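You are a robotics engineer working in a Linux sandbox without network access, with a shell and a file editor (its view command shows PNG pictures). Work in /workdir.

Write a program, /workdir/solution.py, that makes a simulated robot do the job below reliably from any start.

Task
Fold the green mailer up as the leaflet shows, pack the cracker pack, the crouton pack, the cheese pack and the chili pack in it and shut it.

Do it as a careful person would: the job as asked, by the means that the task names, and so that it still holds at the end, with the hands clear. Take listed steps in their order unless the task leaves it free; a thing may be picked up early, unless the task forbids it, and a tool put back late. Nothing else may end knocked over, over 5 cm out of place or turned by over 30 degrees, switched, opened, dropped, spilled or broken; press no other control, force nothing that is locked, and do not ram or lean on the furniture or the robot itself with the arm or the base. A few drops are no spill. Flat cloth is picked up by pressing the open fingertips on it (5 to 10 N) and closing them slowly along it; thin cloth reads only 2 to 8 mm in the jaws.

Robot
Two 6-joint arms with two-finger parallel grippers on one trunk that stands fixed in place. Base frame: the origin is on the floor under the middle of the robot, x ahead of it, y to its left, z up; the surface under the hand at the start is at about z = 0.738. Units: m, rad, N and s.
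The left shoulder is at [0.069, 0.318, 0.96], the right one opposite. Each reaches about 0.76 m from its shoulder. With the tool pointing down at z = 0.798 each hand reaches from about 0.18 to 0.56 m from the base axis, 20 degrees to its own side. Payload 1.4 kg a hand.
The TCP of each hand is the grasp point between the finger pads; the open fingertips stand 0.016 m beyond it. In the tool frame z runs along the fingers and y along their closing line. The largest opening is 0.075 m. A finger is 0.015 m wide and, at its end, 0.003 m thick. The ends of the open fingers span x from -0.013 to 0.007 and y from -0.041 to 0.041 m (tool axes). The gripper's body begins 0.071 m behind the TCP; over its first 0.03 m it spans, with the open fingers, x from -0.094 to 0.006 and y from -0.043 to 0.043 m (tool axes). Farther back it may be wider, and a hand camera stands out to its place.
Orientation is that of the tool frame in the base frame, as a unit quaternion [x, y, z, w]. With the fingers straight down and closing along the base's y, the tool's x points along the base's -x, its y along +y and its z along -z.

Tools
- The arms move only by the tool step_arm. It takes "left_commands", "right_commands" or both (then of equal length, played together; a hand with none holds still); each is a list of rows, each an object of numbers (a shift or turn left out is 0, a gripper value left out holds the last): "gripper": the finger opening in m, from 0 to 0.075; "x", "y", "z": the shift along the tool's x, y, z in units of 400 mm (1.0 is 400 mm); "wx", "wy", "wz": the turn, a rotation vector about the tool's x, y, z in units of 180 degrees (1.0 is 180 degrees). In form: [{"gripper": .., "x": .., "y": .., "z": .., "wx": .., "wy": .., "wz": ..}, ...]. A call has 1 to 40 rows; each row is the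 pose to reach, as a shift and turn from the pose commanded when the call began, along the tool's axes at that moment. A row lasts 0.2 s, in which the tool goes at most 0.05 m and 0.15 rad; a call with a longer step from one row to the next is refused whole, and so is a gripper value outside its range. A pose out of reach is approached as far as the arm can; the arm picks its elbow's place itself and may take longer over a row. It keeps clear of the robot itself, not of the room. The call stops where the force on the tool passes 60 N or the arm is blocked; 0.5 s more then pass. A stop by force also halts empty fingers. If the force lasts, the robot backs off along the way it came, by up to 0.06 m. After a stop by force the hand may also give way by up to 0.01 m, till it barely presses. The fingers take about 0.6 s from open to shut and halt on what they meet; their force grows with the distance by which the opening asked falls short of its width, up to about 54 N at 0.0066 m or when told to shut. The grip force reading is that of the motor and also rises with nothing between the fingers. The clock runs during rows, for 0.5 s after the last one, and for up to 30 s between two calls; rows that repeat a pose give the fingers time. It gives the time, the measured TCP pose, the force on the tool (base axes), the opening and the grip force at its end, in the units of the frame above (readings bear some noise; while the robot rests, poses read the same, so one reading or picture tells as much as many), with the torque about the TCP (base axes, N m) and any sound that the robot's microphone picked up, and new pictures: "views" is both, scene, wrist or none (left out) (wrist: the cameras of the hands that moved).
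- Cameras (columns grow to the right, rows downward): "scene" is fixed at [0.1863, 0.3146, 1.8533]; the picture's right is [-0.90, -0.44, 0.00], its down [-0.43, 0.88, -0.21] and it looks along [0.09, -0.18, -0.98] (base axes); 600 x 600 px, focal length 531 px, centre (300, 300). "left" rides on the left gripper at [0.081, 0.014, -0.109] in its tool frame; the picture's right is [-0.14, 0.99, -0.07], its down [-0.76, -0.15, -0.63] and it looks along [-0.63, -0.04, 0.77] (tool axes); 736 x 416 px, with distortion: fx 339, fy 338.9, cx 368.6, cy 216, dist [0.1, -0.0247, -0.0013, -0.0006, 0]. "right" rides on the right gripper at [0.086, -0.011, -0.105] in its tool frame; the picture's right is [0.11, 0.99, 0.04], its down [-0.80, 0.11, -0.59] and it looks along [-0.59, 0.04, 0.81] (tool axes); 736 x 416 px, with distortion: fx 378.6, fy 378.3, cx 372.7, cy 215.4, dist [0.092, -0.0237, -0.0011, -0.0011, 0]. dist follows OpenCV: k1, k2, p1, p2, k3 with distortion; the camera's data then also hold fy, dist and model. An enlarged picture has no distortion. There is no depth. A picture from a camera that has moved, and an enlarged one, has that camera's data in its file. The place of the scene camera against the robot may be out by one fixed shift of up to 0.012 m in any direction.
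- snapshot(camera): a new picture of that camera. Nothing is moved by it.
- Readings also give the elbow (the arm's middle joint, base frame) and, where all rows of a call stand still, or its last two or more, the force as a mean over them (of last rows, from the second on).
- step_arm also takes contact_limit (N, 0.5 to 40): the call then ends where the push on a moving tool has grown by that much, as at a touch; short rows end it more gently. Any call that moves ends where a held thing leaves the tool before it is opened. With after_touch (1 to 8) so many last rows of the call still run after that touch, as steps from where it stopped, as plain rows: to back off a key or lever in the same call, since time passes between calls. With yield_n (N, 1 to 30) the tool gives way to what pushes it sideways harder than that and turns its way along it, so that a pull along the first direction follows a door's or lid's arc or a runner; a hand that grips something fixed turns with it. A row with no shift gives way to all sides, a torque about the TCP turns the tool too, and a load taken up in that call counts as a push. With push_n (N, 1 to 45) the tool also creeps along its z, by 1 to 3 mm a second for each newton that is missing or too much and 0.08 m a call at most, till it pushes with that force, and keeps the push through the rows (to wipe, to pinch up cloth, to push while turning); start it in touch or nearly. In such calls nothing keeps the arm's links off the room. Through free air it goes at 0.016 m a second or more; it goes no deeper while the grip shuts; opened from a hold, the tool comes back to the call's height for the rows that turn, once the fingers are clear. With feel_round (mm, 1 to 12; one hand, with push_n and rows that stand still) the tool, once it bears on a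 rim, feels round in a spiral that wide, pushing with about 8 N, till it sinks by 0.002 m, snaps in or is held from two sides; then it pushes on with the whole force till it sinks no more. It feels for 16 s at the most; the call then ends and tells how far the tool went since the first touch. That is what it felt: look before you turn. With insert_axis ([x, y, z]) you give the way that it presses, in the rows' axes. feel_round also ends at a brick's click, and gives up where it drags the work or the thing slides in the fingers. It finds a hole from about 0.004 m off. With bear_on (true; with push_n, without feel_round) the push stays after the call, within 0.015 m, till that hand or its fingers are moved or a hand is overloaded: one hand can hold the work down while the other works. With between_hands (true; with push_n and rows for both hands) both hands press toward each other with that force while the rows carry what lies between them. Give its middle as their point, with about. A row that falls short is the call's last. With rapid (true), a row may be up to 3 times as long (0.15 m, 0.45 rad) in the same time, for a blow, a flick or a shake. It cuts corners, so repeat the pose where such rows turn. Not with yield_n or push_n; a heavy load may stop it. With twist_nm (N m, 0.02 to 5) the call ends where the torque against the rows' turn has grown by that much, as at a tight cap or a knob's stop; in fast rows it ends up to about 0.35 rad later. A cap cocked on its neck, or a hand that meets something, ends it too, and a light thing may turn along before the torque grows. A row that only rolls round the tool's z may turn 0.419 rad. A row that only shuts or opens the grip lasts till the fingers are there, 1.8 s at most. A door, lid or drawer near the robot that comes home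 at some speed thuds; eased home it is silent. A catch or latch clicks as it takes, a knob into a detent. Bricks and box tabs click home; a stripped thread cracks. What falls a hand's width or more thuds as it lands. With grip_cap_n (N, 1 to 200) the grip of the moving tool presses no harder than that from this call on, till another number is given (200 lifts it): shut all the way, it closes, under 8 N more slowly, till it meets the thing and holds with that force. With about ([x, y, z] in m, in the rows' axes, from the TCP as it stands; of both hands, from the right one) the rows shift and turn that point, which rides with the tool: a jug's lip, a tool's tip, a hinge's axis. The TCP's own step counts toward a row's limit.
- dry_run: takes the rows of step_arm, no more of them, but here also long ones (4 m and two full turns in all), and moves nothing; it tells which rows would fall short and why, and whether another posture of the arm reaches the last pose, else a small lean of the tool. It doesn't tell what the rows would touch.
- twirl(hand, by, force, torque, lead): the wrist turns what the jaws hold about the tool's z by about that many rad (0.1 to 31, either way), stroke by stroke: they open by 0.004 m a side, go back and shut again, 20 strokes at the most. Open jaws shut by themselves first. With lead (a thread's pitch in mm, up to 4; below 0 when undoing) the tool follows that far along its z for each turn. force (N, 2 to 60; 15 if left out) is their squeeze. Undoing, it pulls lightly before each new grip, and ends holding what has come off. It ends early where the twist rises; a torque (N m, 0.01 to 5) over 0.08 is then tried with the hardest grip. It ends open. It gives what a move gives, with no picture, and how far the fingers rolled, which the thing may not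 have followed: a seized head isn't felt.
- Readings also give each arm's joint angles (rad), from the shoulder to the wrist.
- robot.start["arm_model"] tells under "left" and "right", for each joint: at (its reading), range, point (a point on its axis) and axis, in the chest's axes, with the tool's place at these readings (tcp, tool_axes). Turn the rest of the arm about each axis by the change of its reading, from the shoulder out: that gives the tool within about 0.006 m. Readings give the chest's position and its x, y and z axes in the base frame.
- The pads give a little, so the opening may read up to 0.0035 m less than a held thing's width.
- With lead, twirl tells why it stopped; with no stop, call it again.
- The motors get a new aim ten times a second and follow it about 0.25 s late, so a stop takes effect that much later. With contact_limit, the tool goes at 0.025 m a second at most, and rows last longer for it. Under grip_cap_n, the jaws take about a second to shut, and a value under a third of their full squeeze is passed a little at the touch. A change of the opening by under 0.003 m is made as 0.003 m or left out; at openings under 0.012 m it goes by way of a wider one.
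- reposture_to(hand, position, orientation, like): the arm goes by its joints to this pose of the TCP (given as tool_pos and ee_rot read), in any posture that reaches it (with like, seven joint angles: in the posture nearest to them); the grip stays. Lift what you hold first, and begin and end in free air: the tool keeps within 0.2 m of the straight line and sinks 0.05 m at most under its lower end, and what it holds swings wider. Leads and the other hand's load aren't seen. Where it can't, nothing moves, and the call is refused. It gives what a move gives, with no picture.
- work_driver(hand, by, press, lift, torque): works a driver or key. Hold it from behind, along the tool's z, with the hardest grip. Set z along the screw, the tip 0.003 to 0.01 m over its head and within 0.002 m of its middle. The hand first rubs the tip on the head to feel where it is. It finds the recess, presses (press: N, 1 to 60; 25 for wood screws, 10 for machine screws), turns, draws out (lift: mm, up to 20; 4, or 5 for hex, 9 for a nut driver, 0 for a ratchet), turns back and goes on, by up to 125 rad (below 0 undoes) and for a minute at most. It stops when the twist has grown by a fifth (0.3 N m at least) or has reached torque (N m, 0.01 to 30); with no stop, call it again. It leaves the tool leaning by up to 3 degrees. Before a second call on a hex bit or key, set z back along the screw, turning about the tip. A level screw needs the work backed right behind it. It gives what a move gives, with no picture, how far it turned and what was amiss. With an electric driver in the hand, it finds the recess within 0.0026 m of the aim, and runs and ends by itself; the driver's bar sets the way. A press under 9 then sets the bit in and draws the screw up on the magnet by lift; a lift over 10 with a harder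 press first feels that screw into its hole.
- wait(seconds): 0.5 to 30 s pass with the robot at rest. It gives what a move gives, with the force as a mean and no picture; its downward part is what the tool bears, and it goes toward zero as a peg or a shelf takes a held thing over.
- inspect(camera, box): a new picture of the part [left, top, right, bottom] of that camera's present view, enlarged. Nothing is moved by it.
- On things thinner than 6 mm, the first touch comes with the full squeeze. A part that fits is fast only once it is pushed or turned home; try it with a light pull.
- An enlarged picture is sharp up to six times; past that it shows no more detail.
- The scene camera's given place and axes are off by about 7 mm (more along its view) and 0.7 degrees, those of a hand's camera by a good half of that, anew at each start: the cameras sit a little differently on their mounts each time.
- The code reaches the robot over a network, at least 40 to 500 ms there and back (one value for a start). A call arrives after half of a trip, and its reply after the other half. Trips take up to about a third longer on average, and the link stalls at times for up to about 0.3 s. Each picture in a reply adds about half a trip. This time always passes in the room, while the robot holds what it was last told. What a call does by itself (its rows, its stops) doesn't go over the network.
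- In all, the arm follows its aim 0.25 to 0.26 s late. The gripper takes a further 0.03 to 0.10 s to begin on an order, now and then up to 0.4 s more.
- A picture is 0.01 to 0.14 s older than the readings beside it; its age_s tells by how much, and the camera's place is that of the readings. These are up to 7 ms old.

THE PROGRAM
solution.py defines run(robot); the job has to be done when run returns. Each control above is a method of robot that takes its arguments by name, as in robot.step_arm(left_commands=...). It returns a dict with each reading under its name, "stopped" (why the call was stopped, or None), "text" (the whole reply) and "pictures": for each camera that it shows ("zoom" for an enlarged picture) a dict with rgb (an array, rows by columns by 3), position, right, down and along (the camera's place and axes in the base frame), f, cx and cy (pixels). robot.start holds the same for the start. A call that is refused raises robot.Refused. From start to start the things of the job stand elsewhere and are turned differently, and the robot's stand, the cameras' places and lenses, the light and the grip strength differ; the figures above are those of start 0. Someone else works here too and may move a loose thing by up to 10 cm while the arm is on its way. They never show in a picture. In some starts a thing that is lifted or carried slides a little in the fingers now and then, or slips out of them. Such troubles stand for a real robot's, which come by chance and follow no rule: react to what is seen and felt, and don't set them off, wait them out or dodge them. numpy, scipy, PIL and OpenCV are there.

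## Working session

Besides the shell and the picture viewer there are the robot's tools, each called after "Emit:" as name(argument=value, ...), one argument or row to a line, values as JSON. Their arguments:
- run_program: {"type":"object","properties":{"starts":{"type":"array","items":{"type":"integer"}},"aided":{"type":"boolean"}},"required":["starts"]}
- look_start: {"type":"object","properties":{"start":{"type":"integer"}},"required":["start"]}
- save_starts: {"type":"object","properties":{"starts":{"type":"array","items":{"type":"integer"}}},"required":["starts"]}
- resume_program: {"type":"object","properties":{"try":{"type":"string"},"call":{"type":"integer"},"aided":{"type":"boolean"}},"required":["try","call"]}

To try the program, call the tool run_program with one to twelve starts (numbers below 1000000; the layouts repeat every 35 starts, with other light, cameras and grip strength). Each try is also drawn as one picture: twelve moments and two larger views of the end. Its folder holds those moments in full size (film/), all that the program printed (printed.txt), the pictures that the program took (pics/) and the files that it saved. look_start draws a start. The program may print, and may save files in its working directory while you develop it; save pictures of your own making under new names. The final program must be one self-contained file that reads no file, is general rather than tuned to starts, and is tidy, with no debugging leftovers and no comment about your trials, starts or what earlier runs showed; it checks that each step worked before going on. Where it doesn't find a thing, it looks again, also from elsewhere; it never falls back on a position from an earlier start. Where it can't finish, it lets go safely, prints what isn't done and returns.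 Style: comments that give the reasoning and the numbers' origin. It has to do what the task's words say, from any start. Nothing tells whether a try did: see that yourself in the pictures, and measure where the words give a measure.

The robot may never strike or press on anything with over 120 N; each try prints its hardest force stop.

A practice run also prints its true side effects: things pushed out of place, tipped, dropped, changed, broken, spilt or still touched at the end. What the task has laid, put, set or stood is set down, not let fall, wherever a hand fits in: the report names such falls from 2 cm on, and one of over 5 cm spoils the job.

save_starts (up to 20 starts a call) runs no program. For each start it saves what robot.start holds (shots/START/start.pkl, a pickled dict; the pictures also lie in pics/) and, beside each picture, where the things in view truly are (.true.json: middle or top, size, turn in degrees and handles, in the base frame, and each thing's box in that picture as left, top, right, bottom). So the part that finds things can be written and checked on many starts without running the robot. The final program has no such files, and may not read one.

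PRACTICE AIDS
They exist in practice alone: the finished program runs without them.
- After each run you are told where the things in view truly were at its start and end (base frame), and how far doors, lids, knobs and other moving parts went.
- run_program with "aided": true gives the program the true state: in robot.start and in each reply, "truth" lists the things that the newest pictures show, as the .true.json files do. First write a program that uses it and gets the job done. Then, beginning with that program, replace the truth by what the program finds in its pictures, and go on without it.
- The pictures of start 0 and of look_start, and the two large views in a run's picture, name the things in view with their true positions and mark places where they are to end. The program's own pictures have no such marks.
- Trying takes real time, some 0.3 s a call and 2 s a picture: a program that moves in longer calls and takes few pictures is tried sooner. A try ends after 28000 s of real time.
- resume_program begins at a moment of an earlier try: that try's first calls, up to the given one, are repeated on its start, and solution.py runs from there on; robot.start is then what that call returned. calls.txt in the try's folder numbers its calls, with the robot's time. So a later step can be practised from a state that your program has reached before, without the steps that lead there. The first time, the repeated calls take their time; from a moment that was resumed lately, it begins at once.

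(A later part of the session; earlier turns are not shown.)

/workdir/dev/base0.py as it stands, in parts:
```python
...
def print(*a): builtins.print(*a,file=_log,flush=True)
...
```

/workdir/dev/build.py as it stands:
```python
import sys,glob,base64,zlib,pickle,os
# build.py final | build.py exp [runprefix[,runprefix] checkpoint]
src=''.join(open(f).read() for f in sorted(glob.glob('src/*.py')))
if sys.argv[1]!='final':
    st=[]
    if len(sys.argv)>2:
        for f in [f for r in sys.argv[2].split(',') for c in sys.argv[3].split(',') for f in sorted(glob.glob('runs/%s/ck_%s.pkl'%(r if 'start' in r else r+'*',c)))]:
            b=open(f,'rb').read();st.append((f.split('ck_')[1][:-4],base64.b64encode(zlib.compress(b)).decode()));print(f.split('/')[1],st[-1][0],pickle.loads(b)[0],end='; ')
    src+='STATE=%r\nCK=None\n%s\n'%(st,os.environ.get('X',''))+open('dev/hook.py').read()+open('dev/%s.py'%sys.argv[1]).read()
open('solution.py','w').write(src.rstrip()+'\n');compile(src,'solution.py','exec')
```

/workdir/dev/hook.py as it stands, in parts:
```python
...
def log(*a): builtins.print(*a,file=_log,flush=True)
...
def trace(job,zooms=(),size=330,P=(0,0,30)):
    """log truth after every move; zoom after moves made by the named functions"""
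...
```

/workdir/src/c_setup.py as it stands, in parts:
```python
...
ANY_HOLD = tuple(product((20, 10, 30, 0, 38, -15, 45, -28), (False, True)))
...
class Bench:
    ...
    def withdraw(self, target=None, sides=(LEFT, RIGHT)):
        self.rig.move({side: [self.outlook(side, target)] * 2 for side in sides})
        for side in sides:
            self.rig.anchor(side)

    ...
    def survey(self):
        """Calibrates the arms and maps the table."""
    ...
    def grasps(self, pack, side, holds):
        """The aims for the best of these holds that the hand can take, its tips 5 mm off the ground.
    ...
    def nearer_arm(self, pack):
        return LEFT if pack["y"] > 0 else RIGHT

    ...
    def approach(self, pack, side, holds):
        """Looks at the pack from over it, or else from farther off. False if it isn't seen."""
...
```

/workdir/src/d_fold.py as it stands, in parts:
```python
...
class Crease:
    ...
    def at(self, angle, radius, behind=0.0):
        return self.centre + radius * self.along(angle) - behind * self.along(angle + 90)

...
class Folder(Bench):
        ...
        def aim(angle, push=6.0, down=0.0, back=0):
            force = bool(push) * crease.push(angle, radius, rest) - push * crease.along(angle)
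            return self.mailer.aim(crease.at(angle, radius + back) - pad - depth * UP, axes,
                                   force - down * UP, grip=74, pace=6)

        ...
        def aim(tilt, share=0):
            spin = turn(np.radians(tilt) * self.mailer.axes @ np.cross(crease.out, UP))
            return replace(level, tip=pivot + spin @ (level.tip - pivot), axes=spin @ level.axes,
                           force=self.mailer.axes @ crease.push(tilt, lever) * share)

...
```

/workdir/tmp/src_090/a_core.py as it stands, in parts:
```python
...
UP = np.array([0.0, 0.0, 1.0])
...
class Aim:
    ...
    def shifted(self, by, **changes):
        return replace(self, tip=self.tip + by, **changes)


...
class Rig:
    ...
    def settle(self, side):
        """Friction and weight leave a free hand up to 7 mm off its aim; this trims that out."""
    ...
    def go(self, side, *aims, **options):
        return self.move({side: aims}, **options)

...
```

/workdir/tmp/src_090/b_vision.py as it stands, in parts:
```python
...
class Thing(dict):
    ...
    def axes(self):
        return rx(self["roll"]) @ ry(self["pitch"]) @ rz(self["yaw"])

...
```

```bash
cd /workdir && cat tmp/t25.py; cat dev/hook.py; ls -la runs/093_start86 | head -20; sed -n 100,110p runs/093_start86/calls.txt | cut -c1-300
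```

```text
import glob,re,sys
for f in sorted(sum((glob.glob('runs/%s_*/log.txt'%r) for r in sys.argv[1:]),[])):
    out=[];cur=[]
    for l in open(f):
        if ' clasp:' in l: cur.append(int(re.search(r' w(\d+)',l)[1]))
        elif l.startswith(' #') and cur and 'move:' not in l and 'restore' not in l:
            out.append('%d>%d%s'%(cur[0]-10,cur[-1],'' if 'carry' in l else '!'));cur=[]
    print(f[5:-8],' '.join(out[:14]))
# ---------------- dev hooks
import pickle, base64, zlib, builtins, time, traceback, sys
np.set_printoptions(precision=1,suppress=True,linewidth=200)
_log=open('log.txt','w')
def log(*a): builtins.print(*a,file=_log,flush=True)
DRY=False
ABBR=lambda n:''.join(w[0] for w in n.split())
class Proxy:
    def __init__(s,r,n=0):
        s.r=r;s.start=r.start;s.Refused=r.Refused;s.n=n;s.T={};s.fresh=[];s.take(r.start)
    def take(s,r):
        s.last=r if 'left_tool_pos' in r else s.last
        t=r.get('truth')
        if t:
            if isinstance(t,dict): t=t.get('things',t)
            for x in t: s.T[x['name']]=x
            s.fresh=[x['name'] for x in t]
    def __getattr__(s,name):
        def f(**k):
            s.n+=1
            try: r=getattr(s.r,name)(**k)
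            except s.Refused as e: log('   > REFUSED',s.n,name,str(e)[:150]); raise
            s.take(r)
            if name in('step_arm','reposture_to'):
                for l in r['text'].split('\n'):
                    if l.strip() and not l.startswith(('t:','left_','right_','chest','left joints','right joints','stops so')): log('   >',s.n,l[:130])
            return r
        return f
def truth(job,tag=''):
    T=PX.T;m=job.mailer
    o='%s #%d t=%.0f est(%.1f %.1f %.1f) '%(tag,PX.n,PX.last['t'],m['x'],m['y'],m['yaw'])
    if 'green mailer' in PX.fresh: t=T['green mailer'];o+='d(%.1f %.1f %.1f %.1f) tilt%g '%(t['centre'][0]*1000-m['x'],t['centre'][1]*1000-m['y'],t['foot_top_z'][0]*1000-m['z'],wrap(t['yaw']-m['yaw']),t['tilt'])
    for n in list(PANELS)[1:]:
        k='green mailer '+n;t=T[k]['now'] if k in PX.fresh else None
        if abs(m[n])>1 or abs(t or 0)>1: o+='%s=%s/%.0f '%(ABBR(n),'?' if t is None else '%.0f'%t,m[n])
    log(o)
def hand(job,side,tag=''):
    a=job.arms[side];p,R=a.place();m=job.mailer
    log('  ',tag,a.name[0],'tip',m.local(p),'off',(p-a.aim.tip)@m.axes,'F',np.array(PX.last[a.name+'_ft_force'])@m.axes,'w %.1f'%a.width)
def zoom(job,P=(0,0,40),size=380):
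    if not hasattr(job,'_cam'): job._cam=job.rig.overview()
    v=job._cam;p=job.mailer.at(*P);u=v.pixels(p);h=min(size*v.lens[0,0]/((p-v.position)@v.axes[:,2])/2,299);u=np.clip(u,h,600-h)
    PX.inspect(camera='scene',box=[int(u[0]-h),int(u[1]-h),int(u[0]+h),int(u[1]+h)])
def plain(o):
    if isinstance(o,Thing): return ('T',type(o).__name__,dict(o))
    if isinstance(o,View): return ('O','View',dict(lens=o.lens,position=o.position,axes=o.axes))
    if isinstance(o,(Aim,Arm,Table)): return ('O',type(o).__name__,{k:plain(v) for k,v in vars(o).items() if k!='grid'})
    if isinstance(o,list): return [plain(x) for x in o]
    if isinstance(o,dict): return {k:plain(v) for k,v in o.items()}
    return o
def unplain(o):
    if isinstance(o,tuple) and len(o)==3 and isinstance(o[0],str):
        c=globals()[o[1]]
        if o[0]=='T': return c(o[2])
        x=c.__new__(c);vars(x).update(unplain(o[2]));return x
    if isinstance(o,list): return [unplain(x) for x in o]
    if isinstance(o,dict): return {k:unplain(v) for k,v in o.items()}
    return o
def check(job,name):
    job.rig.note(job.rig.robot.wait(seconds=.5));job._t=PX.last['t']
    pickle.dump((PX.n,plain({k:v for k,v in vars(job).items() if k not in('rig','batches')})),open('ck_%s.pkl'%name,'wb'));truth(job,'CK '+name)
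def begin(robot,cls):
    global PX,CK
    n,d=0,None
    if STATE and robot.start['t']>0:
        g=Rig(robot);C=[(c,)+pickle.loads(zlib.decompress(base64.b64decode(s))) for c,s in STATE]
        CK,n,d=min(C,key=lambda c:abs(c[2].get('_t',robot.start['t'])-robot.start['t'])+sum(abs(unplain(c[2]['arms'])[s].read-g.arms[s].read).sum() for s in g.arms));log('CK',CK,'resumed',n)
    PX=Proxy(robot,n);job=cls(PX)
    if d:
        vars(job).update(unplain(d));job.rig.arms=job.arms;[vars(a).setdefault('trim',np.zeros(6)) for a in job.arms.values()];job.table.grid=table_grid(job.mailer['z']);job.goal=job.goal or job.workplace()
    return job
_move=Rig.move
def _m(self,paths,**o):
    for s,p in paths.items():
        g=[self.arms[s].margin(a) for a in p]
        if min(g)<0: log('   > LIMIT',PX.n+1,SIDE_NAME[s],np.argmin(g),np.degrees(self.arms[s].command(p[int(np.argmin(g))])),sys._getframe(2).f_code.co_name)
    return _move(self,paths,**o)
Rig.move=_m
def overlay(thing,views,name):
    ims=[]
    for v in views:
        d=thing.draw(v);x=v.rgb[...,::-1].copy();x[(d==1)&(v.mask<.5)&(v.known>0)]=(0,0,255);x[(d==0)&(v.mask>.5)&(v.known>0)]=(255,0,0);ims.append(x)
    H=max(i.shape[0] for i in ims);cv2.imwrite('ov_%03d_%s.jpg'%(PX.n,name),np.hstack([np.pad(i,((0,H-i.shape[0]),(0,0),(0,0))) for i in ims]))
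def tablemap(job,goal):
    t=job.table;x=np.dstack([t.top*120]*3).astype(np.uint8)
    x[panel_at(job.mailer.local(t.grid))>=0]=(0,160,0);x[panel_at(goal.local(t.grid))>=0]+=np.uint8((100,0,0))
    a=t.grid@t.ahead;x[(abs(a-t.edge)<3)|(abs(a-t.leaflet)<3)]=(0,255,255)
    for p in job.packs: l=abs(p.local(t.grid));x[(l[...,0]<p['length']/2)&(l[...,1]<p['width']/2)]=(0,0,255)
    cv2.imwrite('map.png',x.transpose(1,0,2)[::-1,::-1])
    log('table yaw',t.yaw,'edge %.0f leaflet %.0f'%(t.edge,t.leaflet),'goal',goal['x'],goal['y'],goal['yaw'],'packs',[np.array([p[k] for k in('x','y','yaw','length','width')]).round() for p in job.packs])
def run(robot):
    job=begin(robot,Job if 'Job' in globals() else Folder);t=time.time()
    try: main(job)
    except Trouble as e: log('TROUBLE',e)
    except Exception: log(traceback.format_exc()[-700:])
    log('real',round(time.time()-t),'cpu',round(time.process_time()),'MB',__import__('resource').getrusage(0).ru_maxrss//1024)
def trace(job,zooms=(),size=330,P=(0,0,30)):
    """log truth after every move; zoom after moves made by the named functions"""
    mv=Rig.move
    def m(self,paths,**o):
        f=sys._getframe(1);f=f.f_back if f.f_code.co_name in('go','braced') else f
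        if f.f_code.co_name=='come_down' and f.f_lineno-f.f_code.co_firstlineno>4: f=f.f_back
        r=mv(self,paths,**o);name=f.f_code.co_name
        if name not in('withdraw','calibrate','come_down','settle','lift_off'):
            s=list(paths)[0];a=job.arms[s];p=a.place()[0];M=job.mailer;T=PX.T
            o='  #%d %s:%d %s tip%s off%s w%.0f '%(PX.n,name,f.f_lineno-f.f_code.co_firstlineno,a.name[0],M.local(p).round().astype(int),((p-a.aim.tip)@M.axes).round().astype(int),a.width)
            o+='F%s '%push(job,s)
            if 'green mailer' in PX.fresh: t=T['green mailer'];d=M.local(np.array(t['centre'])*1000);o+='d(%.0f %.0f %.0f)%s '%(d[0],d[1],wrap(t['yaw']-M['yaw']),' TILT%d'%t['tilt'] if t['tilt'] else '')
            o+=' '.join('%s=%.0f'%(ABBR(n[13:]),T[n]['now']) for n in sorted(PX.fresh) if abs(T[n].get('now',0))>1)
            log(o.replace('[ ','[').replace('[ ','[').replace('   ',' ').replace('  ',' '))
            if name in zooms: zoom(job,P,size)
        return r
    Rig.move=m
    lk=Folder.measure
    def look(self,*a,**k):
        t=time.process_time();m0=dict(self.mailer);v=lk(self,*a,**k)
        open('lk_%03d.pkz'%PX.n,'wb').write(zlib.compress(pickle.dumps(dict(prior=m0,post=dict(self.mailer),k=k,also=a[1:],T={n:PX.T[n] for n in PX.T},fresh=PX.fresh,views=[dict(lens=x.lens,position=x.position,axes=x.axes,mask=np.float16(x.mask),known=np.uint8(x.known),free=np.uint8(x.free),rgb=cv2.imencode('.jpg',x.rgb,[1,97])[1]) for x in v]))))
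        truth(self,'LOOK %.1fs'%(time.process_time()-t));overlay(self.mailer,v,'look');return v
    Folder.measure=look
def push(job,s):
    a=job.arms[s];w=1/np.array([170,500,300,40,45,40.]);return (np.linalg.lstsq(a.chain(a.read,a.aim.at)[2]*w[:,None],w*JOINT_SPRING*(a.command(a.aim)-a.trim-a.read),rcond=None)[0]@job.mailer.axes).round(1)
def peek(job,side,P,size):
    if DRY: return
    v=job.rig.view(side);p=job.mailer.at(*P);u=v.pixels(p);h=size*v.lens[0,0]/((p-v.position)@v.axes[:,2])/2;u=np.clip(u,h,np.array(v.mask.shape[::-1])-h)
    return job.rig.view(side,[int(u[0]-h),int(u[1]-h),int(u[0]+h),int(u[1]+h)])
def ang(job,*names,z=True):
    if DRY: return
    if z and any('green mailer '+n not in PX.fresh for n in names): zoom(job)
    log('   A',PX.n,*['%s=%.1f%s'%(ABBR(n),PX.T['green mailer '+n]['now'],'' if 'green mailer '+n in PX.fresh else '?') for n in names if 'green mailer '+n in PX.T])
def packs(job,tag=''):
    if DRY: return
    log('   P',PX.n,tag,*['%s%s %.0f t%.0f%s'%(n[:3],job.mailer.local(np.array(t['centre'])*1000).round().astype(int),wrap(t['yaw']-job.mailer['yaw'],180),t.get('tilt',0),'' if n in PX.fresh else '?') for n,t in sorted(PX.T.items()) if n.endswith('pack')])
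total 1360
drwxr-xr-x   4 agent agent    4096 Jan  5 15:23 .
drwxr-xr-x 167 agent agent    4096 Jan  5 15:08 ..
-rw-r--r--   1 agent agent   16102 Jan  1  1970 calls.txt
drwxr-xr-x   2 agent agent    4096 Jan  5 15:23 film
-rw-r--r--   1 agent agent 1231487 Jan  1  1970 film.png
-rw-r--r--   1 agent agent     657 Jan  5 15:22 log.txt
drwxr-xr-x   2 agent agent    4096 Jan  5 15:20 pics
-rw-r--r--   1 agent agent       0 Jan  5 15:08 printed.txt
-rw-r--r--   1 agent agent  120835 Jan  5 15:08 solution.py
100 164.5 s step_arm
101 165.8 s step_arm
102 167.2 s step_arm
103 168.5 s step_arm
104 169.8 s step_arm
105 171.1 s step_arm
106 172.3 s step_arm
107 173.6 s step_arm
108 174.8 s step_arm
109 176.3 s step_arm
110 177.8 s step_arm
```

```bash
cd /workdir && cat > dev/e84.py <<'E'
def main(job):
    job.survey()
    for pack in sorted(job.packs,key=lambda p:p['width']):
        side=job.nearer_arm(pack);arm=job.arms[side];s=arm.name
        for _ in range(3): job.approach(pack,side,ANY_HOLD)
        end=pack['length']<67
        G=job.grasps(pack,side,[(20,end)])
        if not G: end=False;G=job.grasps(pack,side,[(20,end)])
        if not G: continue
        g=max(G,key=lambda aim: np.trace(aim.axes.T @ arm.aim.axes))
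        job.rig.go(side,g.shifted(40*UP,swing=True),g.shifted(24*UP));job.rig.settle(side);job.rig.go(side,replace(g,pace=10),g)
        n,t=min(((n,t) for n,t in PX.T.items() if n.endswith('pack')),key=lambda p:np.linalg.norm(np.array(p[1]['centre'])*1000-pack.at(0,0,8)))
        span=round(1000*t['size'][0 if end else 1])
        log(n,s,'end' if end else 'side','true',span)
        def J(w,cap):
            job.rig.go(side,*[replace(arm.aim,grip=w)]*3,grip_cap_n=cap);return arm.width
        for name,back,c0,c1,over in [('V1',3,200,2,.5),('V2',6,200,2,.5),('V3',6,2,2,.5)]*3+[('V4',3,200,200,0)]*3:
            R=[]
            for size in range(span+3,span-8,-1):
                o=J(size+back,c0);w=J(size+over,c1);R.append('%d:%.1f,%.1f,%.1f'%(size-span,o-size-back,w-size,arm.squeeze))
                if arm.squeeze>1.5: break
            log('  ',name,*R)
            if size<span-5: break
        job.rig.go(side,g,g,g,g.shifted(60*UP))
        job.withdraw()
E
python3 dev/build.py e84
```

```text
(no output)
```

Emit:
run_program(
  starts=[86,11,7,43],
  aided=true,
)

```text
start 86: the program ran to its end; ended at 624 s after 429 calls; force stops 0; side effects: tb crackers broken; tb croutons broken; tb cheese broken; tb chili broken; picture: runs/094_start86/film.png
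truly, at the start (base frame, m): green mailer middle [0.312, 0.136, 0.74], turned -101.0 degrees; cracker pack middle [0.366, -0.297, 0.747], turned -48.0 degrees; green mailer inside top [0.316, 0.136, 0.741], turned -101.0 degrees; crouton pack middle [0.381, 0.626, 0.747], turned 43.0 degrees; cheese pack middle [0.371, -0.161, 0.747], turned -171.0 degrees; chili pack middle [0.429, 0.488, 0.746], turned 34.0 degrees; green mailer right outer wall middle [0.286, 0.004, 0.74], turned to 0.0 degrees (shut 90.0, open 0.0); green mailer right wall top middle [0.279, -0.03, 0.74], turned to 0.0 degrees (shut 90.0, open 0.0); green mailer right inner wall middle [0.272, -0.064, 0.74], turned to 0.0 degrees (shut 90.0, open 0.0); green mailer right front ear middle [0.195, 0.028, 0.74], turned to -0.0 degrees (shut 90.0, open 0.0); green mailer right back ear middle [0.379, -0.008, 0.74], turned to 0.0 degrees (shut 90.0, open 0.0); green mailer front wall middle [0.218, 0.155, 0.74], turned to 0.0 degrees (shut 90.0, open 0.0); green mailer left front ear middle [0.244, 0.281, 0.74], turned to -0.0 degrees (shut 90.0, open 0.0); green mailer back wall middle [0.406, 0.118, 0.74], turned to -0.0 degrees (shut 90.0, open 0.0); green mailer left outer wall middle [0.338, 0.269, 0.74], turned to 0.0 degrees (shut 90.0, open 0.0); green mailer left wall top middle [0.345, 0.303, 0.74], turned to 0.0 degrees (shut 90.0, open 0.0)
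truly, at the end (base frame, m): green mailer middle [0.312, 0.136, 0.74], turned -101.0 degrees; cracker pack middle [0.366, -0.298, 0.747], turned -47.0 degrees; green mailer inside top [0.316, 0.136, 0.741], turned -101.0 degrees; crouton pack middle [0.379, 0.628, 0.747], turned 43.0 degrees; cheese pack middle [0.373, -0.16, 0.747], turned -170.0 degrees; chili pack middle [0.431, 0.488, 0.746], turned 33.0 degrees; green mailer front wall middle [0.218, 0.155, 0.74], turned to 0.0 degrees (shut 90.0, open 0.0); green mailer left front ear middle [0.244, 0.281, 0.74], turned to -0.0 degrees (shut 90.0, open 0.0); green mailer left outer wall middle [0.338, 0.269, 0.74], turned to 0.0 degrees (shut 90.0, open 0.0); green mailer left wall top middle [0.345, 0.303, 0.74], turned to 0.0 degrees (shut 90.0, open 0.0); green mailer right inner wall middle [0.272, -0.064, 0.74], turned to 0.0 degrees (shut 90.0, open 0.0); green mailer left inner wall middle [0.351, 0.337, 0.74], turned to 0.0 degrees (shut 90.0, open 0.0); green mailer right wall top middle [0.279, -0.03, 0.74], turned to 0.0 degrees (shut 90.0, open 0.0); green mailer back wall middle [0.406, 0.118, 0.74], turned to -0.0 degrees (shut 90.0, open 0.0); green mailer right front ear middle [0.195, 0.028, 0.74], turned to -0.0 degrees (shut 90.0, open 0.0); green mailer left back ear middle [0.429, 0.245, 0.74], turned to 0.0 degrees (shut 90.0, open 0.0)
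truly, parts that move: green mailer right outer wall turns from 90 (shut) to 0 (open) degrees: 0 at the start, 0 to 0 on the way, 0 at the end; green mailer right wall top turns from 90 (shut) to 0 (open) degrees: 0 at the start, 0 to 0 on the way, 0 at the end; green mailer right inner wall turns from 90 (shut) to 0 (open) degrees: 0 at the start, 0 to 0 on the way, 0 at the end; green mailer right front ear turns from 90 (shut) to 0 (open) degrees: -0 at the start, -0 to -0 on the way, -0 at the end; green mailer right back ear turns from 90 (shut) to 0 (open) degrees: 0 at the start, 0 to 0 on the way, 0 at the end; green mailer front wall turns from 90 (shut) to 0 (open) degrees: 0 at the start, 0 to 0 on the way, 0 at the end; green mailer left front ear turns from 90 (shut) to 0 (open) degrees: -0 at the start, -0 to -0 on the way, -0 at the end; green mailer back wall turns from 90 (shut) to 0 (open) degrees: -0 at the start, -0 to -0 on the way, -0 at the end

start 11: the program ran to its end; ended at 436 s after 328 calls; force stops 0; side effects: tb chili broken; picture: runs/094_start11/film.png
truly, at the start (base frame, m): green mailer middle [0.366, 0.016, 0.745], turned -122.0 degrees; cracker pack middle [0.679, 0.123, 0.752], turned 146.0 degrees; green mailer inside top [0.369, 0.014, 0.747], turned -122.0 degrees; crouton pack middle [0.444, -0.319, 0.752], turned -148.0 degrees; cheese pack middle [0.315, -0.267, 0.753], turned 27.0 degrees; chili pack middle [0.549, 0.426, 0.752], turned 119.0 degrees; green mailer right outer wall middle [0.295, -0.099, 0.745], turned to 0.0 degrees (shut 90.0, open 0.0); green mailer left front ear middle [0.353, 0.175, 0.745], turned to -0.0 degrees (shut 90.0, open 0.0); green mailer right wall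 top middle [0.277, -0.129, 0.745], turned to 0.0 degrees (shut 90.0, open 0.0); green mailer right back ear middle [0.379, -0.143, 0.745], turned to 0.0 degrees (shut 90.0, open 0.0); green mailer right inner wall middle [0.259, -0.158, 0.745], turned to 0.0 degrees (shut 90.0, open 0.0); green mailer left outer wall middle [0.437, 0.131, 0.745], turned to 0.0 degrees (shut 90.0, open 0.0); green mailer left wall top middle [0.455, 0.161, 0.745], turned to 0.0 degrees (shut 90.0, open 0.0); green mailer right front ear middle [0.218, -0.044, 0.745], turned to -0.0 degrees (shut 90.0, open 0.0); green mailer left inner wall middle [0.473, 0.19, 0.745], turned to 0.0 degrees (shut 90.0, open 0.0); green mailer front wall middle [0.285, 0.066, 0.745], turned to 0.0 degrees (shut 90.0, open 0.0)
truly, at the end (base frame, m): green mailer middle [0.366, 0.016, 0.745], turned -122.0 degrees; cracker pack middle [0.679, 0.123, 0.752], turned 146.0 degrees; green mailer inside top [0.369, 0.014, 0.747], turned -122.0 degrees; crouton pack middle [0.404, -0.372, 0.752], turned -148.0 degrees; cheese pack middle [0.316, -0.266, 0.753], turned 28.0 degrees; chili pack middle [0.55, 0.424, 0.752], turned 119.0 degrees; green mailer left back ear middle [0.514, 0.076, 0.745], turned to 0.0 degrees (shut 90.0, open 0.0); green mailer left lid wing middle [0.589, 0.014, 0.745], turned to 0.0 degrees (shut 90.0, open 0.0); green mailer left inner wall middle [0.473, 0.19, 0.745], turned to 0.0 degrees (shut 90.0, open 0.0); green mailer left wall top middle [0.455, 0.161, 0.745], turned to 0.0 degrees (shut 90.0, open 0.0); green mailer left outer wall middle [0.437, 0.131, 0.745], turned to 0.0 degrees (shut 90.0, open 0.0); green mailer right inner wall middle [0.259, -0.158, 0.745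], turned to 0.0 degrees (shut 90.0, open 0.0); green mailer right wall top middle [0.277, -0.129, 0.745], turned to 0.0 degrees (shut 90.0, open 0.0); green mailer right outer wall middle [0.295, -0.099, 0.745], turned to 0.0 degrees (shut 90.0, open 0.0); leaflet middle [0.81, -0.053, 0.876], turned -104.0 degrees; green mailer right back ear middle [0.379, -0.143, 0.745], turned to 0.0 degrees (shut 90.0, open 0.0)
truly, parts that move: green mailer right outer wall turns from 90 (shut) to 0 (open) degrees: 0 at the start, 0 to 0 on the way, 0 at the end; green mailer left front ear turns from 90 (shut) to 0 (open) degrees: -0 at the start, -0 to -0 on the way, -0 at the end; green mailer right wall top turns from 90 (shut) to 0 (open) degrees: 0 at the start, 0 to 0 on the way, 0 at the end; green mailer right back ear turns from 90 (shut) to 0 (open) degrees: 0 at the start, 0 to 0 on the way, 0 at the end; green mailer right inner wall turns from 90 (shut) to 0 (open) degrees: 0 at the start, 0 to 0 on the way, 0 at the end; green mailer left outer wall turns from 90 (shut) to 0 (open) degrees: 0 at the start, 0 to 0 on the way, 0 at the end; green mailer left wall top turns from 90 (shut) to 0 (open) degrees: 0 at the start, 0 to 0 on the way, 0 at the end; green mailer right front ear turns from 90 (shut) to 0 (open) degrees: -0 at the start, -0 to -0 on the way, -0 at the end

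start 7: the program ran to its end; ended at 611 s after 412 calls; force stops 0; side effects: tb chili broken; picture: runs/094_start7/film.png
truly, at the start (base frame, m): green mailer middle [0.343, 0.227, 0.733], turned -67.0 degrees; cracker pack middle [0.202, 0.55, 0.741], turned 14.0 degrees; green mailer inside top [0.347, 0.229, 0.735], turned -67.0 degrees; crouton pack middle [0.59, -0.014, 0.741], turned -62.0 degrees; cheese pack middle [0.442, 0.56, 0.741], turned -60.0 degrees; chili pack middle [0.425, -0.139, 0.739], turned 126.0 degrees; green mailer right front ear middle [0.307, 0.072, 0.733], turned to -0.0 degrees (shut 90.0, open 0.0); green mailer right wall top middle [0.41, 0.071, 0.733], turned to 0.0 degrees (shut 90.0, open 0.0); green mailer right inner wall middle [0.423, 0.039, 0.733], turned to 0.0 degrees (shut 90.0, open 0.0); green mailer right outer wall middle [0.396, 0.103, 0.733], turned to 0.0 degrees (shut 90.0, open 0.0); green mailer front wall middle [0.256, 0.19, 0.733], turned to 0.0 degrees (shut 90.0, open 0.0); wooden taster spoon middle [0.124, 0.867, 0.782], turned -100.0 degrees; dome lid middle [0.213, 0.849, 0.74], turned 64.0 degrees; green mailer left inner wall middle [0.263, 0.415, 0.733], turned to 0.0 degrees (shut 90.0, open 0.0); green mailer right back ear middle [0.48, 0.146, 0.733], turned to 0.0 degrees (shut 90.0, open 0.0); green mailer left wall top middle [0.277, 0.384, 0.733], turned to 0.0 degrees (shut 90.0, open 0.0)
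truly, at the end (base frame, m): green mailer middle [0.343, 0.227, 0.733], turned -67.0 degrees; cracker pack middle [0.202, 0.55, 0.741], turned 14.0 degrees; green mailer inside top [0.347, 0.229, 0.735], turned -67.0 degrees; crouton pack middle [0.59, -0.014, 0.741], turned -62.0 degrees; cheese pack middle [0.444, 0.557, 0.741], turned -60.0 degrees; chili pack middle [0.424, -0.144, 0.739], turned 129.0 degrees; green mailer right inner wall middle [0.423, 0.039, 0.733], turned to 0.0 degrees (shut 90.0, open 0.0); green mailer front wall middle [0.256, 0.19, 0.733], turned to 0.0 degrees (shut 90.0, open 0.0); green mailer right wall top middle [0.41, 0.071, 0.733], turned to 0.0 degrees (shut 90.0, open 0.0); green mailer left front ear middle [0.206, 0.309, 0.733], turned to -0.0 degrees (shut 90.0, open 0.0); green mailer right back ear middle [0.48, 0.146, 0.733], turned to 0.0 degrees (shut 90.0, open 0.0); green mailer left outer wall middle [0.29, 0.352, 0.733], turned to 0.0 degrees (shut 90.0, open 0.0); green mailer right outer wall middle [0.396, 0.103, 0.733], turned to 0.0 degrees (shut 90.0, open 0.0); green mailer left wall top middle [0.277, 0.384, 0.733], turned to 0.0 degrees (shut 90.0, open 0.0); green mailer right lid wing middle [0.564, 0.196, 0.733], turned to 0.0 degrees (shut 90.0, open 0.0); green mailer back wall middle [0.431, 0.265, 0.733], turned to -0.0 degrees (shut 90.0, open 0.0)
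truly, parts that move: green mailer right front ear turns from 90 (shut) to 0 (open) degrees: -0 at the start, -0 to -0 on the way, -0 at the end; green mailer right wall top turns from 90 (shut) to 0 (open) degrees: 0 at the start, 0 to 0 on the way, 0 at the end; green mailer right inner wall turns from 90 (shut) to 0 (open) degrees: 0 at the start, 0 to 0 on the way, 0 at the end; green mailer right outer wall turns from 90 (shut) to 0 (open) degrees: 0 at the start, 0 to 0 on the way, 0 at the end; green mailer front wall turns from 90 (shut) to 0 (open) degrees: 0 at the start, 0 to 0 on the way, 0 at the end; green mailer left inner wall turns from 90 (shut) to 0 (open) degrees: 0 at the start, 0 to 0 on the way, 0 at the end; green mailer right back ear turns from 90 (shut) to 0 (open) degrees: 0 at the start, 0 to 0 on the way, 0 at the end; green mailer left wall top turns from 90 (shut) to 0 (open) degrees: 0 at the start, 0 to 0 on the way, 0 at the end

start 43: the program ran to its end; ended at 860 s after 596 calls; force stops 0; side effects: tb croutons broken; tb cheese broken; tb chili broken; picture: runs/094_start43/film.png
truly, at the start (base frame, m): green mailer middle [0.374, 0.178, 0.75], turned -50.0 degrees; cracker pack middle [0.361, -0.101, 0.757], turned 89.0 degrees; green mailer inside top [0.377, 0.18, 0.751], turned -50.0 degrees; crouton pack middle [0.461, 0.555, 0.757], turned -126.0 degrees; cheese pack middle [0.566, 0.522, 0.757], turned -176.0 degrees; chili pack middle [0.421, -0.282, 0.757], turned 89.0 degrees; green mailer left inner wall middle [0.243, 0.334, 0.75], turned to 0.0 degrees (shut 90.0, open 0.0); green mailer left wall top middle [0.265, 0.308, 0.75], turned to 0.0 degrees (shut 90.0, open 0.0);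 green mailer left outer wall middle [0.287, 0.281, 0.75], turned to 0.0 degrees (shut 90.0, open 0.0); green mailer left back ear middle [0.363, 0.337, 0.75], turned to 0.0 degrees (shut 90.0, open 0.0); green mailer front wall middle [0.301, 0.116, 0.75], turned to 0.0 degrees (shut 90.0, open 0.0); green mailer right front ear middle [0.384, 0.018, 0.75], turned to -0.0 degrees (shut 90.0, open 0.0); green mailer left front ear middle [0.219, 0.216, 0.75], turned to -0.0 degrees (shut 90.0, open 0.0); green mailer left lid wing middle [0.446, 0.389, 0.75], turned to 0.0 degrees (shut 90.0, open 0.0); green mailer back wall middle [0.447, 0.239, 0.75], turned to -0.0 degrees (shut 90.0, open 0.0); green mailer right outer wall middle [0.461, 0.074, 0.75], turned to 0.0 degrees (shut 90.0, open 0.0)
truly, at the end (base frame, m): green mailer middle [0.374, 0.178, 0.75], turned -50.0 degrees; cracker pack middle [0.362, -0.101, 0.757], turned 89.0 degrees; green mailer inside top [0.377, 0.18, 0.751], turned -50.0 degrees; crouton pack middle [0.463, 0.555, 0.757], turned -126.0 degrees; cheese pack middle [0.565, 0.519, 0.757], turned -177.0 degrees; chili pack middle [0.423, -0.284, 0.757], turned 89.0 degrees; green mailer left front ear middle [0.219, 0.216, 0.75], turned to -0.0 degrees (shut 90.0, open 0.0); green mailer left outer wall middle [0.287, 0.281, 0.75], turned to 0.0 degrees (shut 90.0, open 0.0); green mailer left wall top middle [0.265, 0.308, 0.75], turned to 0.0 degrees (shut 90.0, open 0.0); green mailer front wall middle [0.301, 0.116, 0.75], turned to 0.0 degrees (shut 90.0, open 0.0); green mailer left inner wall middle [0.243, 0.334, 0.75], turned to 0.0 degrees (shut 90.0, open 0.0); green mailer left back ear middle [0.363, 0.337, 0.75],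 turned to 0.0 degrees (shut 90.0, open 0.0); green mailer back wall middle [0.447, 0.239, 0.75], turned to -0.0 degrees (shut 90.0, open 0.0); green mailer right front ear middle [0.384, 0.018, 0.75], turned to -0.0 degrees (shut 90.0, open 0.0); green mailer left lid wing middle [0.446, 0.389, 0.75], turned to 0.0 degrees (shut 90.0, open 0.0); green mailer right outer wall middle [0.461, 0.074, 0.75], turned to 0.0 degrees (shut 90.0, open 0.0)
truly, parts that move: green mailer left inner wall turns from 90 (shut) to 0 (open) degrees: 0 at the start, 0 to 0 on the way, 0 at the end; green mailer left wall top turns from 90 (shut) to 0 (open) degrees: 0 at the start, 0 to 0 on the way, 0 at the end; green mailer left outer wall turns from 90 (shut) to 0 (open) degrees: 0 at the start, 0 to 0 on the way, 0 at the end; green mailer left back ear turns from 90 (shut) to 0 (open) degrees: 0 at the start, 0 to 0 on the way, 0 at the end; green mailer front wall turns from 90 (shut) to 0 (open) degrees: 0 at the start, 0 to 0 on the way, 0 at the end; green mailer right front ear turns from 90 (shut) to 0 (open) degrees: -0 at the start, -0 to -0 on the way, -0 at the end; green mailer left front ear turns from 90 (shut) to 0 (open) degrees: -0 at the start, -0 to -0 on the way, -0 at the end; green mailer left lid wing turns from 90 (shut) to 0 (open) degrees: 0 at the start, 0 to 0 on the way, 0 at the end
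```

```bash
cd /workdir && for d in runs/094_*; do echo == $d; python3 - $d <<'E'
import sys
for l in open(sys.argv[1]+'/log.txt'):
    p=l.split()
    if p and p[0][0]=='V': print(p[0],' '.join(p[1:][-3:]) if len(p)<9 else ' '.join(p[1:]))
    elif '>' not in l: print(l.strip())
E
done
```

```text
== runs/094_start11
chili pack left end true 59
V1 3:0.0,-0.1,0.1 2:1.0,0.9,0.0 1:-1.1,1.2,0.0 0:-0.8,-0.7,0.7 -1:0.2,0.6,0.8 -2:-1.4,0.1,0.1 -3:1.0,1.1,0.0 -4:-0.9,-1.0,0.0 -5:0.1,0.0,0.1 -6:1.1,1.0,0.1 -7:-1.0,-0.4,4.1
cheese pack right end true 64
V1 0:0.0,0.1,0.1 -1:1.0,1.1,0.1 -2:-0.9,0.6,9.1
V2 1:-0.4,-0.4,0.1 0:-0.4,-0.4,0.0 -1:-0.4,0.1,3.7
V3 1:0.3,0.0,0.1 0:0.1,0.1,0.1 -1:0.1,0.6,2.0
V1 -1:0.7,0.6,0.0 -2:-1.4,0.6,0.1 -3:-1.4,-0.8,9.0
V2 3:0.2,0.2,0.1 2:0.2,-0.7,0.1 1:0.3,-0.7,0.1 0:0.3,0.6,0.2 -1:0.6,0.4,0.0 -2:0.4,0.4,0.1 -3:0.4,0.4,0.0 -4:0.5,1.0,2.7
V3 3:0.0,0.0,0.0 2:0.0,0.0,0.1 1:-0.2,-0.2,0.1 0:-0.2,-0.2,0.0 -1:-0.1,-0.1,0.1 -2:-0.1,-0.1,0.1 -3:0.0,0.2,1.3 -4:0.0,0.7,4.0
V1 0:-0.3,-0.2,0.1 -1:0.7,0.8,0.0 -2:-1.2,-1.0,2.0
V2 3:0.0,0.0,0.1 2:0.0,0.0,0.0 1:0.0,0.3,0.1 0:0.1,0.3,0.1 -1:0.1,0.4,0.1 -2:0.4,0.4,0.1 -3:0.4,0.4,0.0 -4:0.5,1.0,2.7
V3 3:0.0,0.0,0.0 2:0.0,0.0,0.1 1:-0.2,-0.2,0.1 0:-0.2,-0.2,0.0 -1:-0.1,-0.1,0.1 -2:-0.3,-0.1,0.1 -3:-0.3,0.2,0.8 -4:0.0,0.7,3.6
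V4 -1:0.7,-0.1,0.1 -2:0.8,-0.1,0.0 -3:0.8,0.0,1.7
V4 3:0.1,0.0,0.1 2:1.1,0.0,0.0 1:1.1,0.0,0.0 0:0.9,0.1,0.0 -1:1.0,-0.1,0.0 -2:1.0,-0.1,0.0 -3:1.0,0.2,0.6 -4:1.3,-2.4,42.0
V4 3:-0.4,-0.3,0.1 2:0.6,-0.5,0.0 1:0.6,-0.4,0.2 0:0.7,-0.4,0.0 -1:0.7,-0.4,0.0 -2:0.5,-0.3,0.0 -3:0.6,-0.3,0.0 -4:0.6,-0.2,1.4 -5:0.9,0.5,3.6
crouton pack right side true 48
V1 3:0.0,-1.1,0.1 2:0.0,-0.1,0.1 1:1.0,0.9,0.1 0:-1.1,-1.0,0.1 -1:-0.1,0.0,0.2 -2:0.9,1.0,0.1 -3:-1.0,1.1,0.0 -4:-0.9,-1.0,0.0 -5:0.1,0.0,0.1 -6:1.1,1.0,0.0 -7:-1.0,-0.9,0.2
real 381 cpu 20 MB 264
== runs/094_start43
chili pack right end true 51
V1 1:1.0,-0.2,0.0 0:1.0,0.8,0.1 -1:-1.2,-0.4,3.2
V2 0:0.0,-0.1,0.5 -1:0.0,0.2,1.4 -2:0.0,0.6,2.4
V3 1:-0.1,-1.1,0.1 0:0.0,-0.1,0.2 -1:0.0,0.2,1.7
V1 1:-0.9,-0.8,0.3 0:0.4,0.2,0.3 -1:-1.8,0.2,1.7
V2 1:0.2,0.5,0.1 0:0.3,-0.4,0.9 -1:-0.3,-0.1,1.8
V3 0:0.0,-0.8,1.0 -1:0.3,0.6,0.6 -2:-0.3,-1.0,7.8
V1 1:-0.9,-0.8,0.2 0:0.1,0.2,0.4 -1:-1.8,0.6,1.9
V2 1:-0.4,-0.2,0.1 0:-0.4,-0.1,0.1 -1:0.0,0.2,1.8
V3 1:0.2,0.2,0.0 0:0.3,0.2,0.3 -1:0.3,-0.1,2.5
V4 0:0.7,-0.1,0.6 -1:0.8,0.2,1.5 -2:1.1,-0.7,7.3
V4 3:0.3,0.1,0.1 2:-1.9,1.1,0.0 1:-0.9,-0.8,0.4 0:0.4,0.2,0.1 -1:-1.8,0.2,0.0 -2:1.1,0.0,0.0 -3:1.2,0.0,0.1 -4:1.2,0.0,0.1 -5:1.2,0.1,0.3 -6:1.3,-0.8,6.2
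cheese pack left side true 42
V1 0:1.1,0.2,0.0 -1:1.1,1.2,0.0 -2:-0.8,0.6,2.5
V2 0:0.3,0.2,0.0 -1:0.4,0.3,0.0 -2:0.4,0.6,1.7
V3 0:0.6,0.6,0.0 -1:0.4,0.3,0.1 -2:0.4,0.3,4.5
V1 1:0.4,0.2,0.1 0:-1.8,1.2,0.1 -1:-0.8,-0.4,2.1
V2 0:-0.3,-1.4,0.1 -1:-0.3,-0.4,0.0 -2:-0.2,0.6,4.1
V3 0:-0.3,-1.4,0.3 -1:-0.3,-0.4,0.3 -2:-0.2,0.3,7.2
V1 -1:0.2,0.3,0.0 -2:-1.7,1.3,0.1 -3:-0.7,-1.9,38.4
V2 3:0.2,0.1,0.0 2:0.2,0.2,0.1 1:0.3,0.5,0.0 0:0.3,-0.7,0.1 -1:0.4,0.3,0.0 -2:0.4,0.3,0.0 -3:0.4,0.4,0.1 -4:0.5,0.7,1.9
V3 -1:0.0,-1.0,0.1 -2:-0.2,0.0,0.1 -3:-0.2,-0.3,3.2
V4 3:-0.3,-0.5,0.0 2:0.7,-0.5,0.1 1:0.7,-0.4,0.0 0:0.4,-0.4,0.0 -1:0.5,-0.4,0.0 -2:0.5,-0.3,0.0 -3:0.6,-0.3,1.0 -4:0.9,0.4,3.6
V4 -1:0.5,-0.4,0.1 -2:0.5,-0.6,0.0 -3:0.6,-0.3,1.9
V4 3:-0.3,-0.2,0.1 2:0.7,-0.2,0.0 1:0.7,-0.1,0.0 0:0.8,-0.1,0.0 -1:0.8,-0.4,0.1 -2:0.8,-0.3,0.1 -3:0.9,-0.3,0.1 -4:0.9,0.4,3.3
crouton pack left side true 48
V1 -1:0.9,1.0,0.3 -2:-1.0,1.0,1.5 -3:-1.0,2.0,1.7
V2 1:-0.3,-0.4,0.1 0:-0.2,-0.3,0.0 -1:-0.2,-0.9,3.3
V3 0:-0.2,-0.3,0.2 -1:-0.5,0.0,1.2 -2:-0.2,0.4,3.2
V1 3:0.1,0.2,0.3 2:1.1,0.9,0.0 1:-1.1,-1.0,0.0 0:-0.1,0.0,0.3 -1:0.9,1.0,0.4 -2:-1.0,1.0,0.1 -3:-1.0,1.1,0.1 -4:-0.9,-0.8,0.3 -5:0.1,0.2,0.8 -6:-1.8,0.6,1.4 -7:-1.4,1.6,1.8
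cracker pack right side true 48
V1 2:1.1,0.9,0.1 1:-1.1,-1.0,0.1 0:-0.1,-0.6,1.7
V2 1:0.0,0.3,0.0 0:0.1,0.3,0.1 -1:0.1,-0.3,2.6
V3 1:-0.3,-1.3,0.5 0:-0.2,-0.3,0.9 -1:-0.2,-0.6,3.5
V1 2:-1.5,-1.4,0.1 1:0.5,0.6,0.0 0:-1.4,-1.0,2.5
V2 1:-0.3,-1.3,0.1 0:-0.2,-0.3,0.0 -1:-0.2,-0.6,3.9
V3 1:-0.6,-0.4,0.1 0:0.4,0.6,0.0 -1:0.4,0.0,2.0
V1 1:-1.1,1.2,0.1 0:-0.8,-0.6,1.0 -1:0.6,-0.3,1.9
V2 0:-0.2,-1.0,1.5 -1:0.1,0.4,0.9 -2:-0.5,-0.2,5.9
V3 1:0.0,-1.0,0.1 0:-0.2,0.0,0.1 -1:-0.2,-0.6,3.2
V4 1:0.5,-0.4,0.1 0:0.5,-0.3,1.1 -1:0.6,0.0,1.7
V4 0:1.2,0.0,0.0 -1:1.2,0.4,1.3 -2:-1.6,0.1,2.5
V4 0:0.8,0.0,0.0 -1:0.9,0.0,0.0 -2:0.9,0.4,1.8
real 755 cpu 21 MB 269
== runs/094_start7
chili pack right end true 56
V1 1:-1.1,-0.7,1.0 0:0.2,0.3,0.9 -1:-1.7,1.0,2.2
V2 1:0.4,0.3,0.4 0:0.4,0.6,0.8 -1:-0.5,0.0,3.8
V3 1:0.4,0.3,0.0 0:0.4,0.6,1.1 -1:-0.5,0.0,3.1
V1 0:0.2,0.3,0.9 -1:-1.7,0.7,0.0 -2:-1.3,-0.9,1.9
V2 3:0.0,-0.1,0.0 2:0.0,-0.1,0.1 1:0.0,0.0,0.0 0:0.1,-1.0,0.1 -1:0.1,-0.9,0.7 -2:0.2,0.1,0.4 -3:0.2,0.8,1.0 -4:-0.4,-0.8,7.7
V3 1:0.0,0.0,0.0 0:-0.2,0.0,0.0 -1:-0.2,-0.6,2.1
V1 0:0.2,0.3,0.0 -1:-1.7,1.3,0.0 -2:-0.7,-0.2,1.9
V2 0:-0.2,-0.3,0.1 -1:-0.2,-0.9,1.0 -2:0.2,-0.2,2.9
V3 -1:-0.2,0.0,0.0 -2:-0.2,0.1,0.9 -3:0.2,0.8,2.2
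V4 -1:0.6,-0.3,0.2 -2:0.6,-0.2,1.2 -3:1.0,0.4,2.6
V4 0:0.5,0.3,0.1 -1:-1.7,1.3,0.0 -2:-0.7,-0.2,1.7
V4 0:0.8,-0.3,0.1 -1:0.9,-0.3,0.2 -2:0.9,0.1,1.7
cheese pack left end true 63
V1 0:-0.1,0.0,0.4 -1:0.9,1.0,0.0 -2:-1.0,-1.5,40.7
V2 0:-0.5,-0.3,0.0 -1:-0.5,-0.6,0.0 -2:-0.4,0.1,2.8
V3 -1:0.5,0.4,0.1 -2:0.5,0.4,0.8 -3:-0.4,0.8,7.9
V1 0:-0.1,0.0,0.2 -1:0.9,1.0,0.1 -2:-1.0,-0.2,9.9
V2 0:-0.2,-0.3,0.1 -1:-0.2,-0.2,0.1 -2:-0.1,0.1,6.6
V3 0:0.1,0.0,0.1 -1:0.2,0.1,0.1 -2:0.2,0.1,5.3
V1 0:0.2,0.0,0.1 -1:1.2,1.0,0.0 -2:-1.0,-0.2,9.2
V2 1:-0.2,0.0,0.0 0:-0.2,0.0,0.2 -1:-0.2,-0.6,2.0
V3 -1:-0.2,-0.2,0.0 -2:-0.1,0.4,1.5 -3:0.6,1.1,3.9
V4 0:1.2,0.4,0.1 -1:1.2,0.1,0.1 -2:1.3,0.4,1.8
V4 0:0.6,0.4,0.0 -1:-1.6,1.4,0.0 -2:-0.6,0.1,4.2
V4 -1:0.3,0.1,0.0 -2:-1.9,1.1,0.0 -3:-0.9,0.8,8.8
real 524 cpu 18 MB 270
== runs/094_start86
chili pack left end true 55
V1 3:0.0,-1.0,0.0 2:-0.1,0.0,0.1 1:0.9,1.0,0.1 0:-1.0,-1.0,0.5 -1:0.0,0.3,0.8 -2:1.2,0.2,1.0 -3:-1.5,0.4,0.9 -4:-1.9,1.1,1.0 -5:-0.9,2.1,1.2 -6:0.4,3.1,1.5 -7:0.6,0.6,0.1
cheese pack right end true 62
V1 3:0.0,0.1,0.1 2:1.0,1.1,0.1 1:-0.9,-1.2,1.6
V2 1:-0.4,-0.4,0.1 0:-0.2,-0.2,1.3 -1:0.0,0.3,2.4
V3 0:0.3,0.4,0.2 -1:0.5,0.8,0.9 -2:-0.4,1.0,6.6
V1 2:0.0,0.0,0.1 1:1.0,1.0,0.1 0:-1.0,-0.7,3.0
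V2 0:0.3,0.4,0.0 -1:0.5,0.8,1.5 -2:-0.4,1.0,6.7
V3 1:0.1,-0.1,0.1 0:0.0,0.1,0.1 -1:0.0,0.3,2.4
V1 2:-1.7,-1.6,0.0 1:-0.7,-0.6,0.1 0:0.3,-0.2,1.6
V2 1:-0.4,-1.2,1.1 0:-0.2,0.1,0.1 -1:0.0,0.3,3.0
V3 2:0.5,0.5,0.1 1:-0.4,-0.4,0.0 0:-0.5,-0.2,1.6
V4 3:-0.2,-0.2,0.2 2:0.8,0.0,0.1 1:1.0,-0.1,0.1 0:0.9,0.1,1.1 -1:1.1,-0.2,0.0 -2:0.7,-0.3,0.0 -3:0.9,-0.1,0.1 -4:0.8,-0.2,0.2 -5:0.8,-0.3,0.1 -6:0.7,-0.1,0.1 -7:0.9,0.1,2.0
crouton pack left side true 45
V1 1:-0.1,-0.1,0.1 0:0.9,0.1,0.6 -1:1.1,-1.3,3.1
V2 0:-0.2,-0.2,1.0 -1:-0.3,0.0,1.0 -2:-0.1,0.5,1.6
V3 0:0.3,0.4,0.0 -1:0.5,0.6,1.2 -2:-0.4,-0.1,2.4
V1 3:0.0,0.1,0.0 2:1.0,0.0,0.0 1:1.0,1.0,0.1 0:-1.0,-1.0,0.5 -1:0.0,0.3,0.9 -2:-1.7,1.0,0.0 -3:-1.0,0.4,1.5 -4:-1.6,0.3,0.0 -5:-1.7,0.5,0.0 -6:-1.5,1.2,0.1 -7:-0.8,-0.7,0.0
cracker pack right side true 45
V1 3:0.0,0.1,0.1 2:1.0,1.1,0.0 1:-0.9,0.7,3.8
V2 1:-0.4,-0.4,0.0 0:-0.2,0.1,1.1 -1:0.0,-0.5,2.9
V3 1:0.4,0.4,0.0 0:0.6,0.6,0.0 -1:0.5,-0.3,1.8
V1 2:0.8,0.8,0.2 1:-1.2,1.0,0.0 0:-1.0,-1.3,1.6
V2 1:-0.2,-0.9,1.4 0:0.0,0.1,1.1 -1:0.2,0.3,1.6
V3 0:0.3,0.6,0.1 -1:-0.6,0.0,1.3 -2:-0.1,0.5,2.7
V1 1:-0.7,-0.6,0.0 0:0.3,0.4,0.1 -1:-1.6,-1.1,3.7
V2 2:-0.1,-1.1,0.1 1:0.1,-0.1,0.2 0:0.0,-0.7,1.8
V3 2:0.2,0.3,0.1 1:0.4,0.2,0.0 0:0.3,-0.2,1.7
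V4 0:0.6,-0.2,0.9 -1:0.8,0.0,1.4 -2:1.0,-0.9,3.2
V4 3:0.0,0.1,0.1 2:1.0,0.0,0.0 1:1.2,0.2,0.0 0:1.1,0.1,0.2 -1:1.1,0.0,0.1 -2:1.0,0.2,0.0 -3:-1.8,1.2,0.0 -4:-0.8,-0.8,0.1 -5:0.2,0.2,0.0 -6:-1.8,1.2,0.1 -7:-0.8,-0.7,0.1
real 548 cpu 20 MB 266
```

```bash
cd /workdir && cat > dev/e85.py <<'E'
def main(job):
    dice=np.random.default_rng(int(1e5*abs(PX.start['left_tool_pos'][0])))
    def J(w,cap,n=3):
        r=PX.step_arm(**{s+'_commands':[dict(gripper=float(min(x,75))/1000)]*n for s,x in zip(('left','right'),w)},grip_cap_n=cap);return np.array([1000*r[s+'_width'] for s in('left','right')])
    w=J((50,50),2,8);D=[]
    for i in range(300):
        up=np.clip(55-w,4,7)+dice.uniform(-.5,.5,2);o=J(w+up,2)
        if o.max()>66: w=J((48,48),2,8);continue
        c=dice.uniform(.5,6.2,2);w2=J(o-c,2);D+=np.c_[up,o-w,c,o-w2].tolist();w=w2
    np.save('D.npy',D)
E
python3 dev/build.py e85
```

```text
(no output)
```

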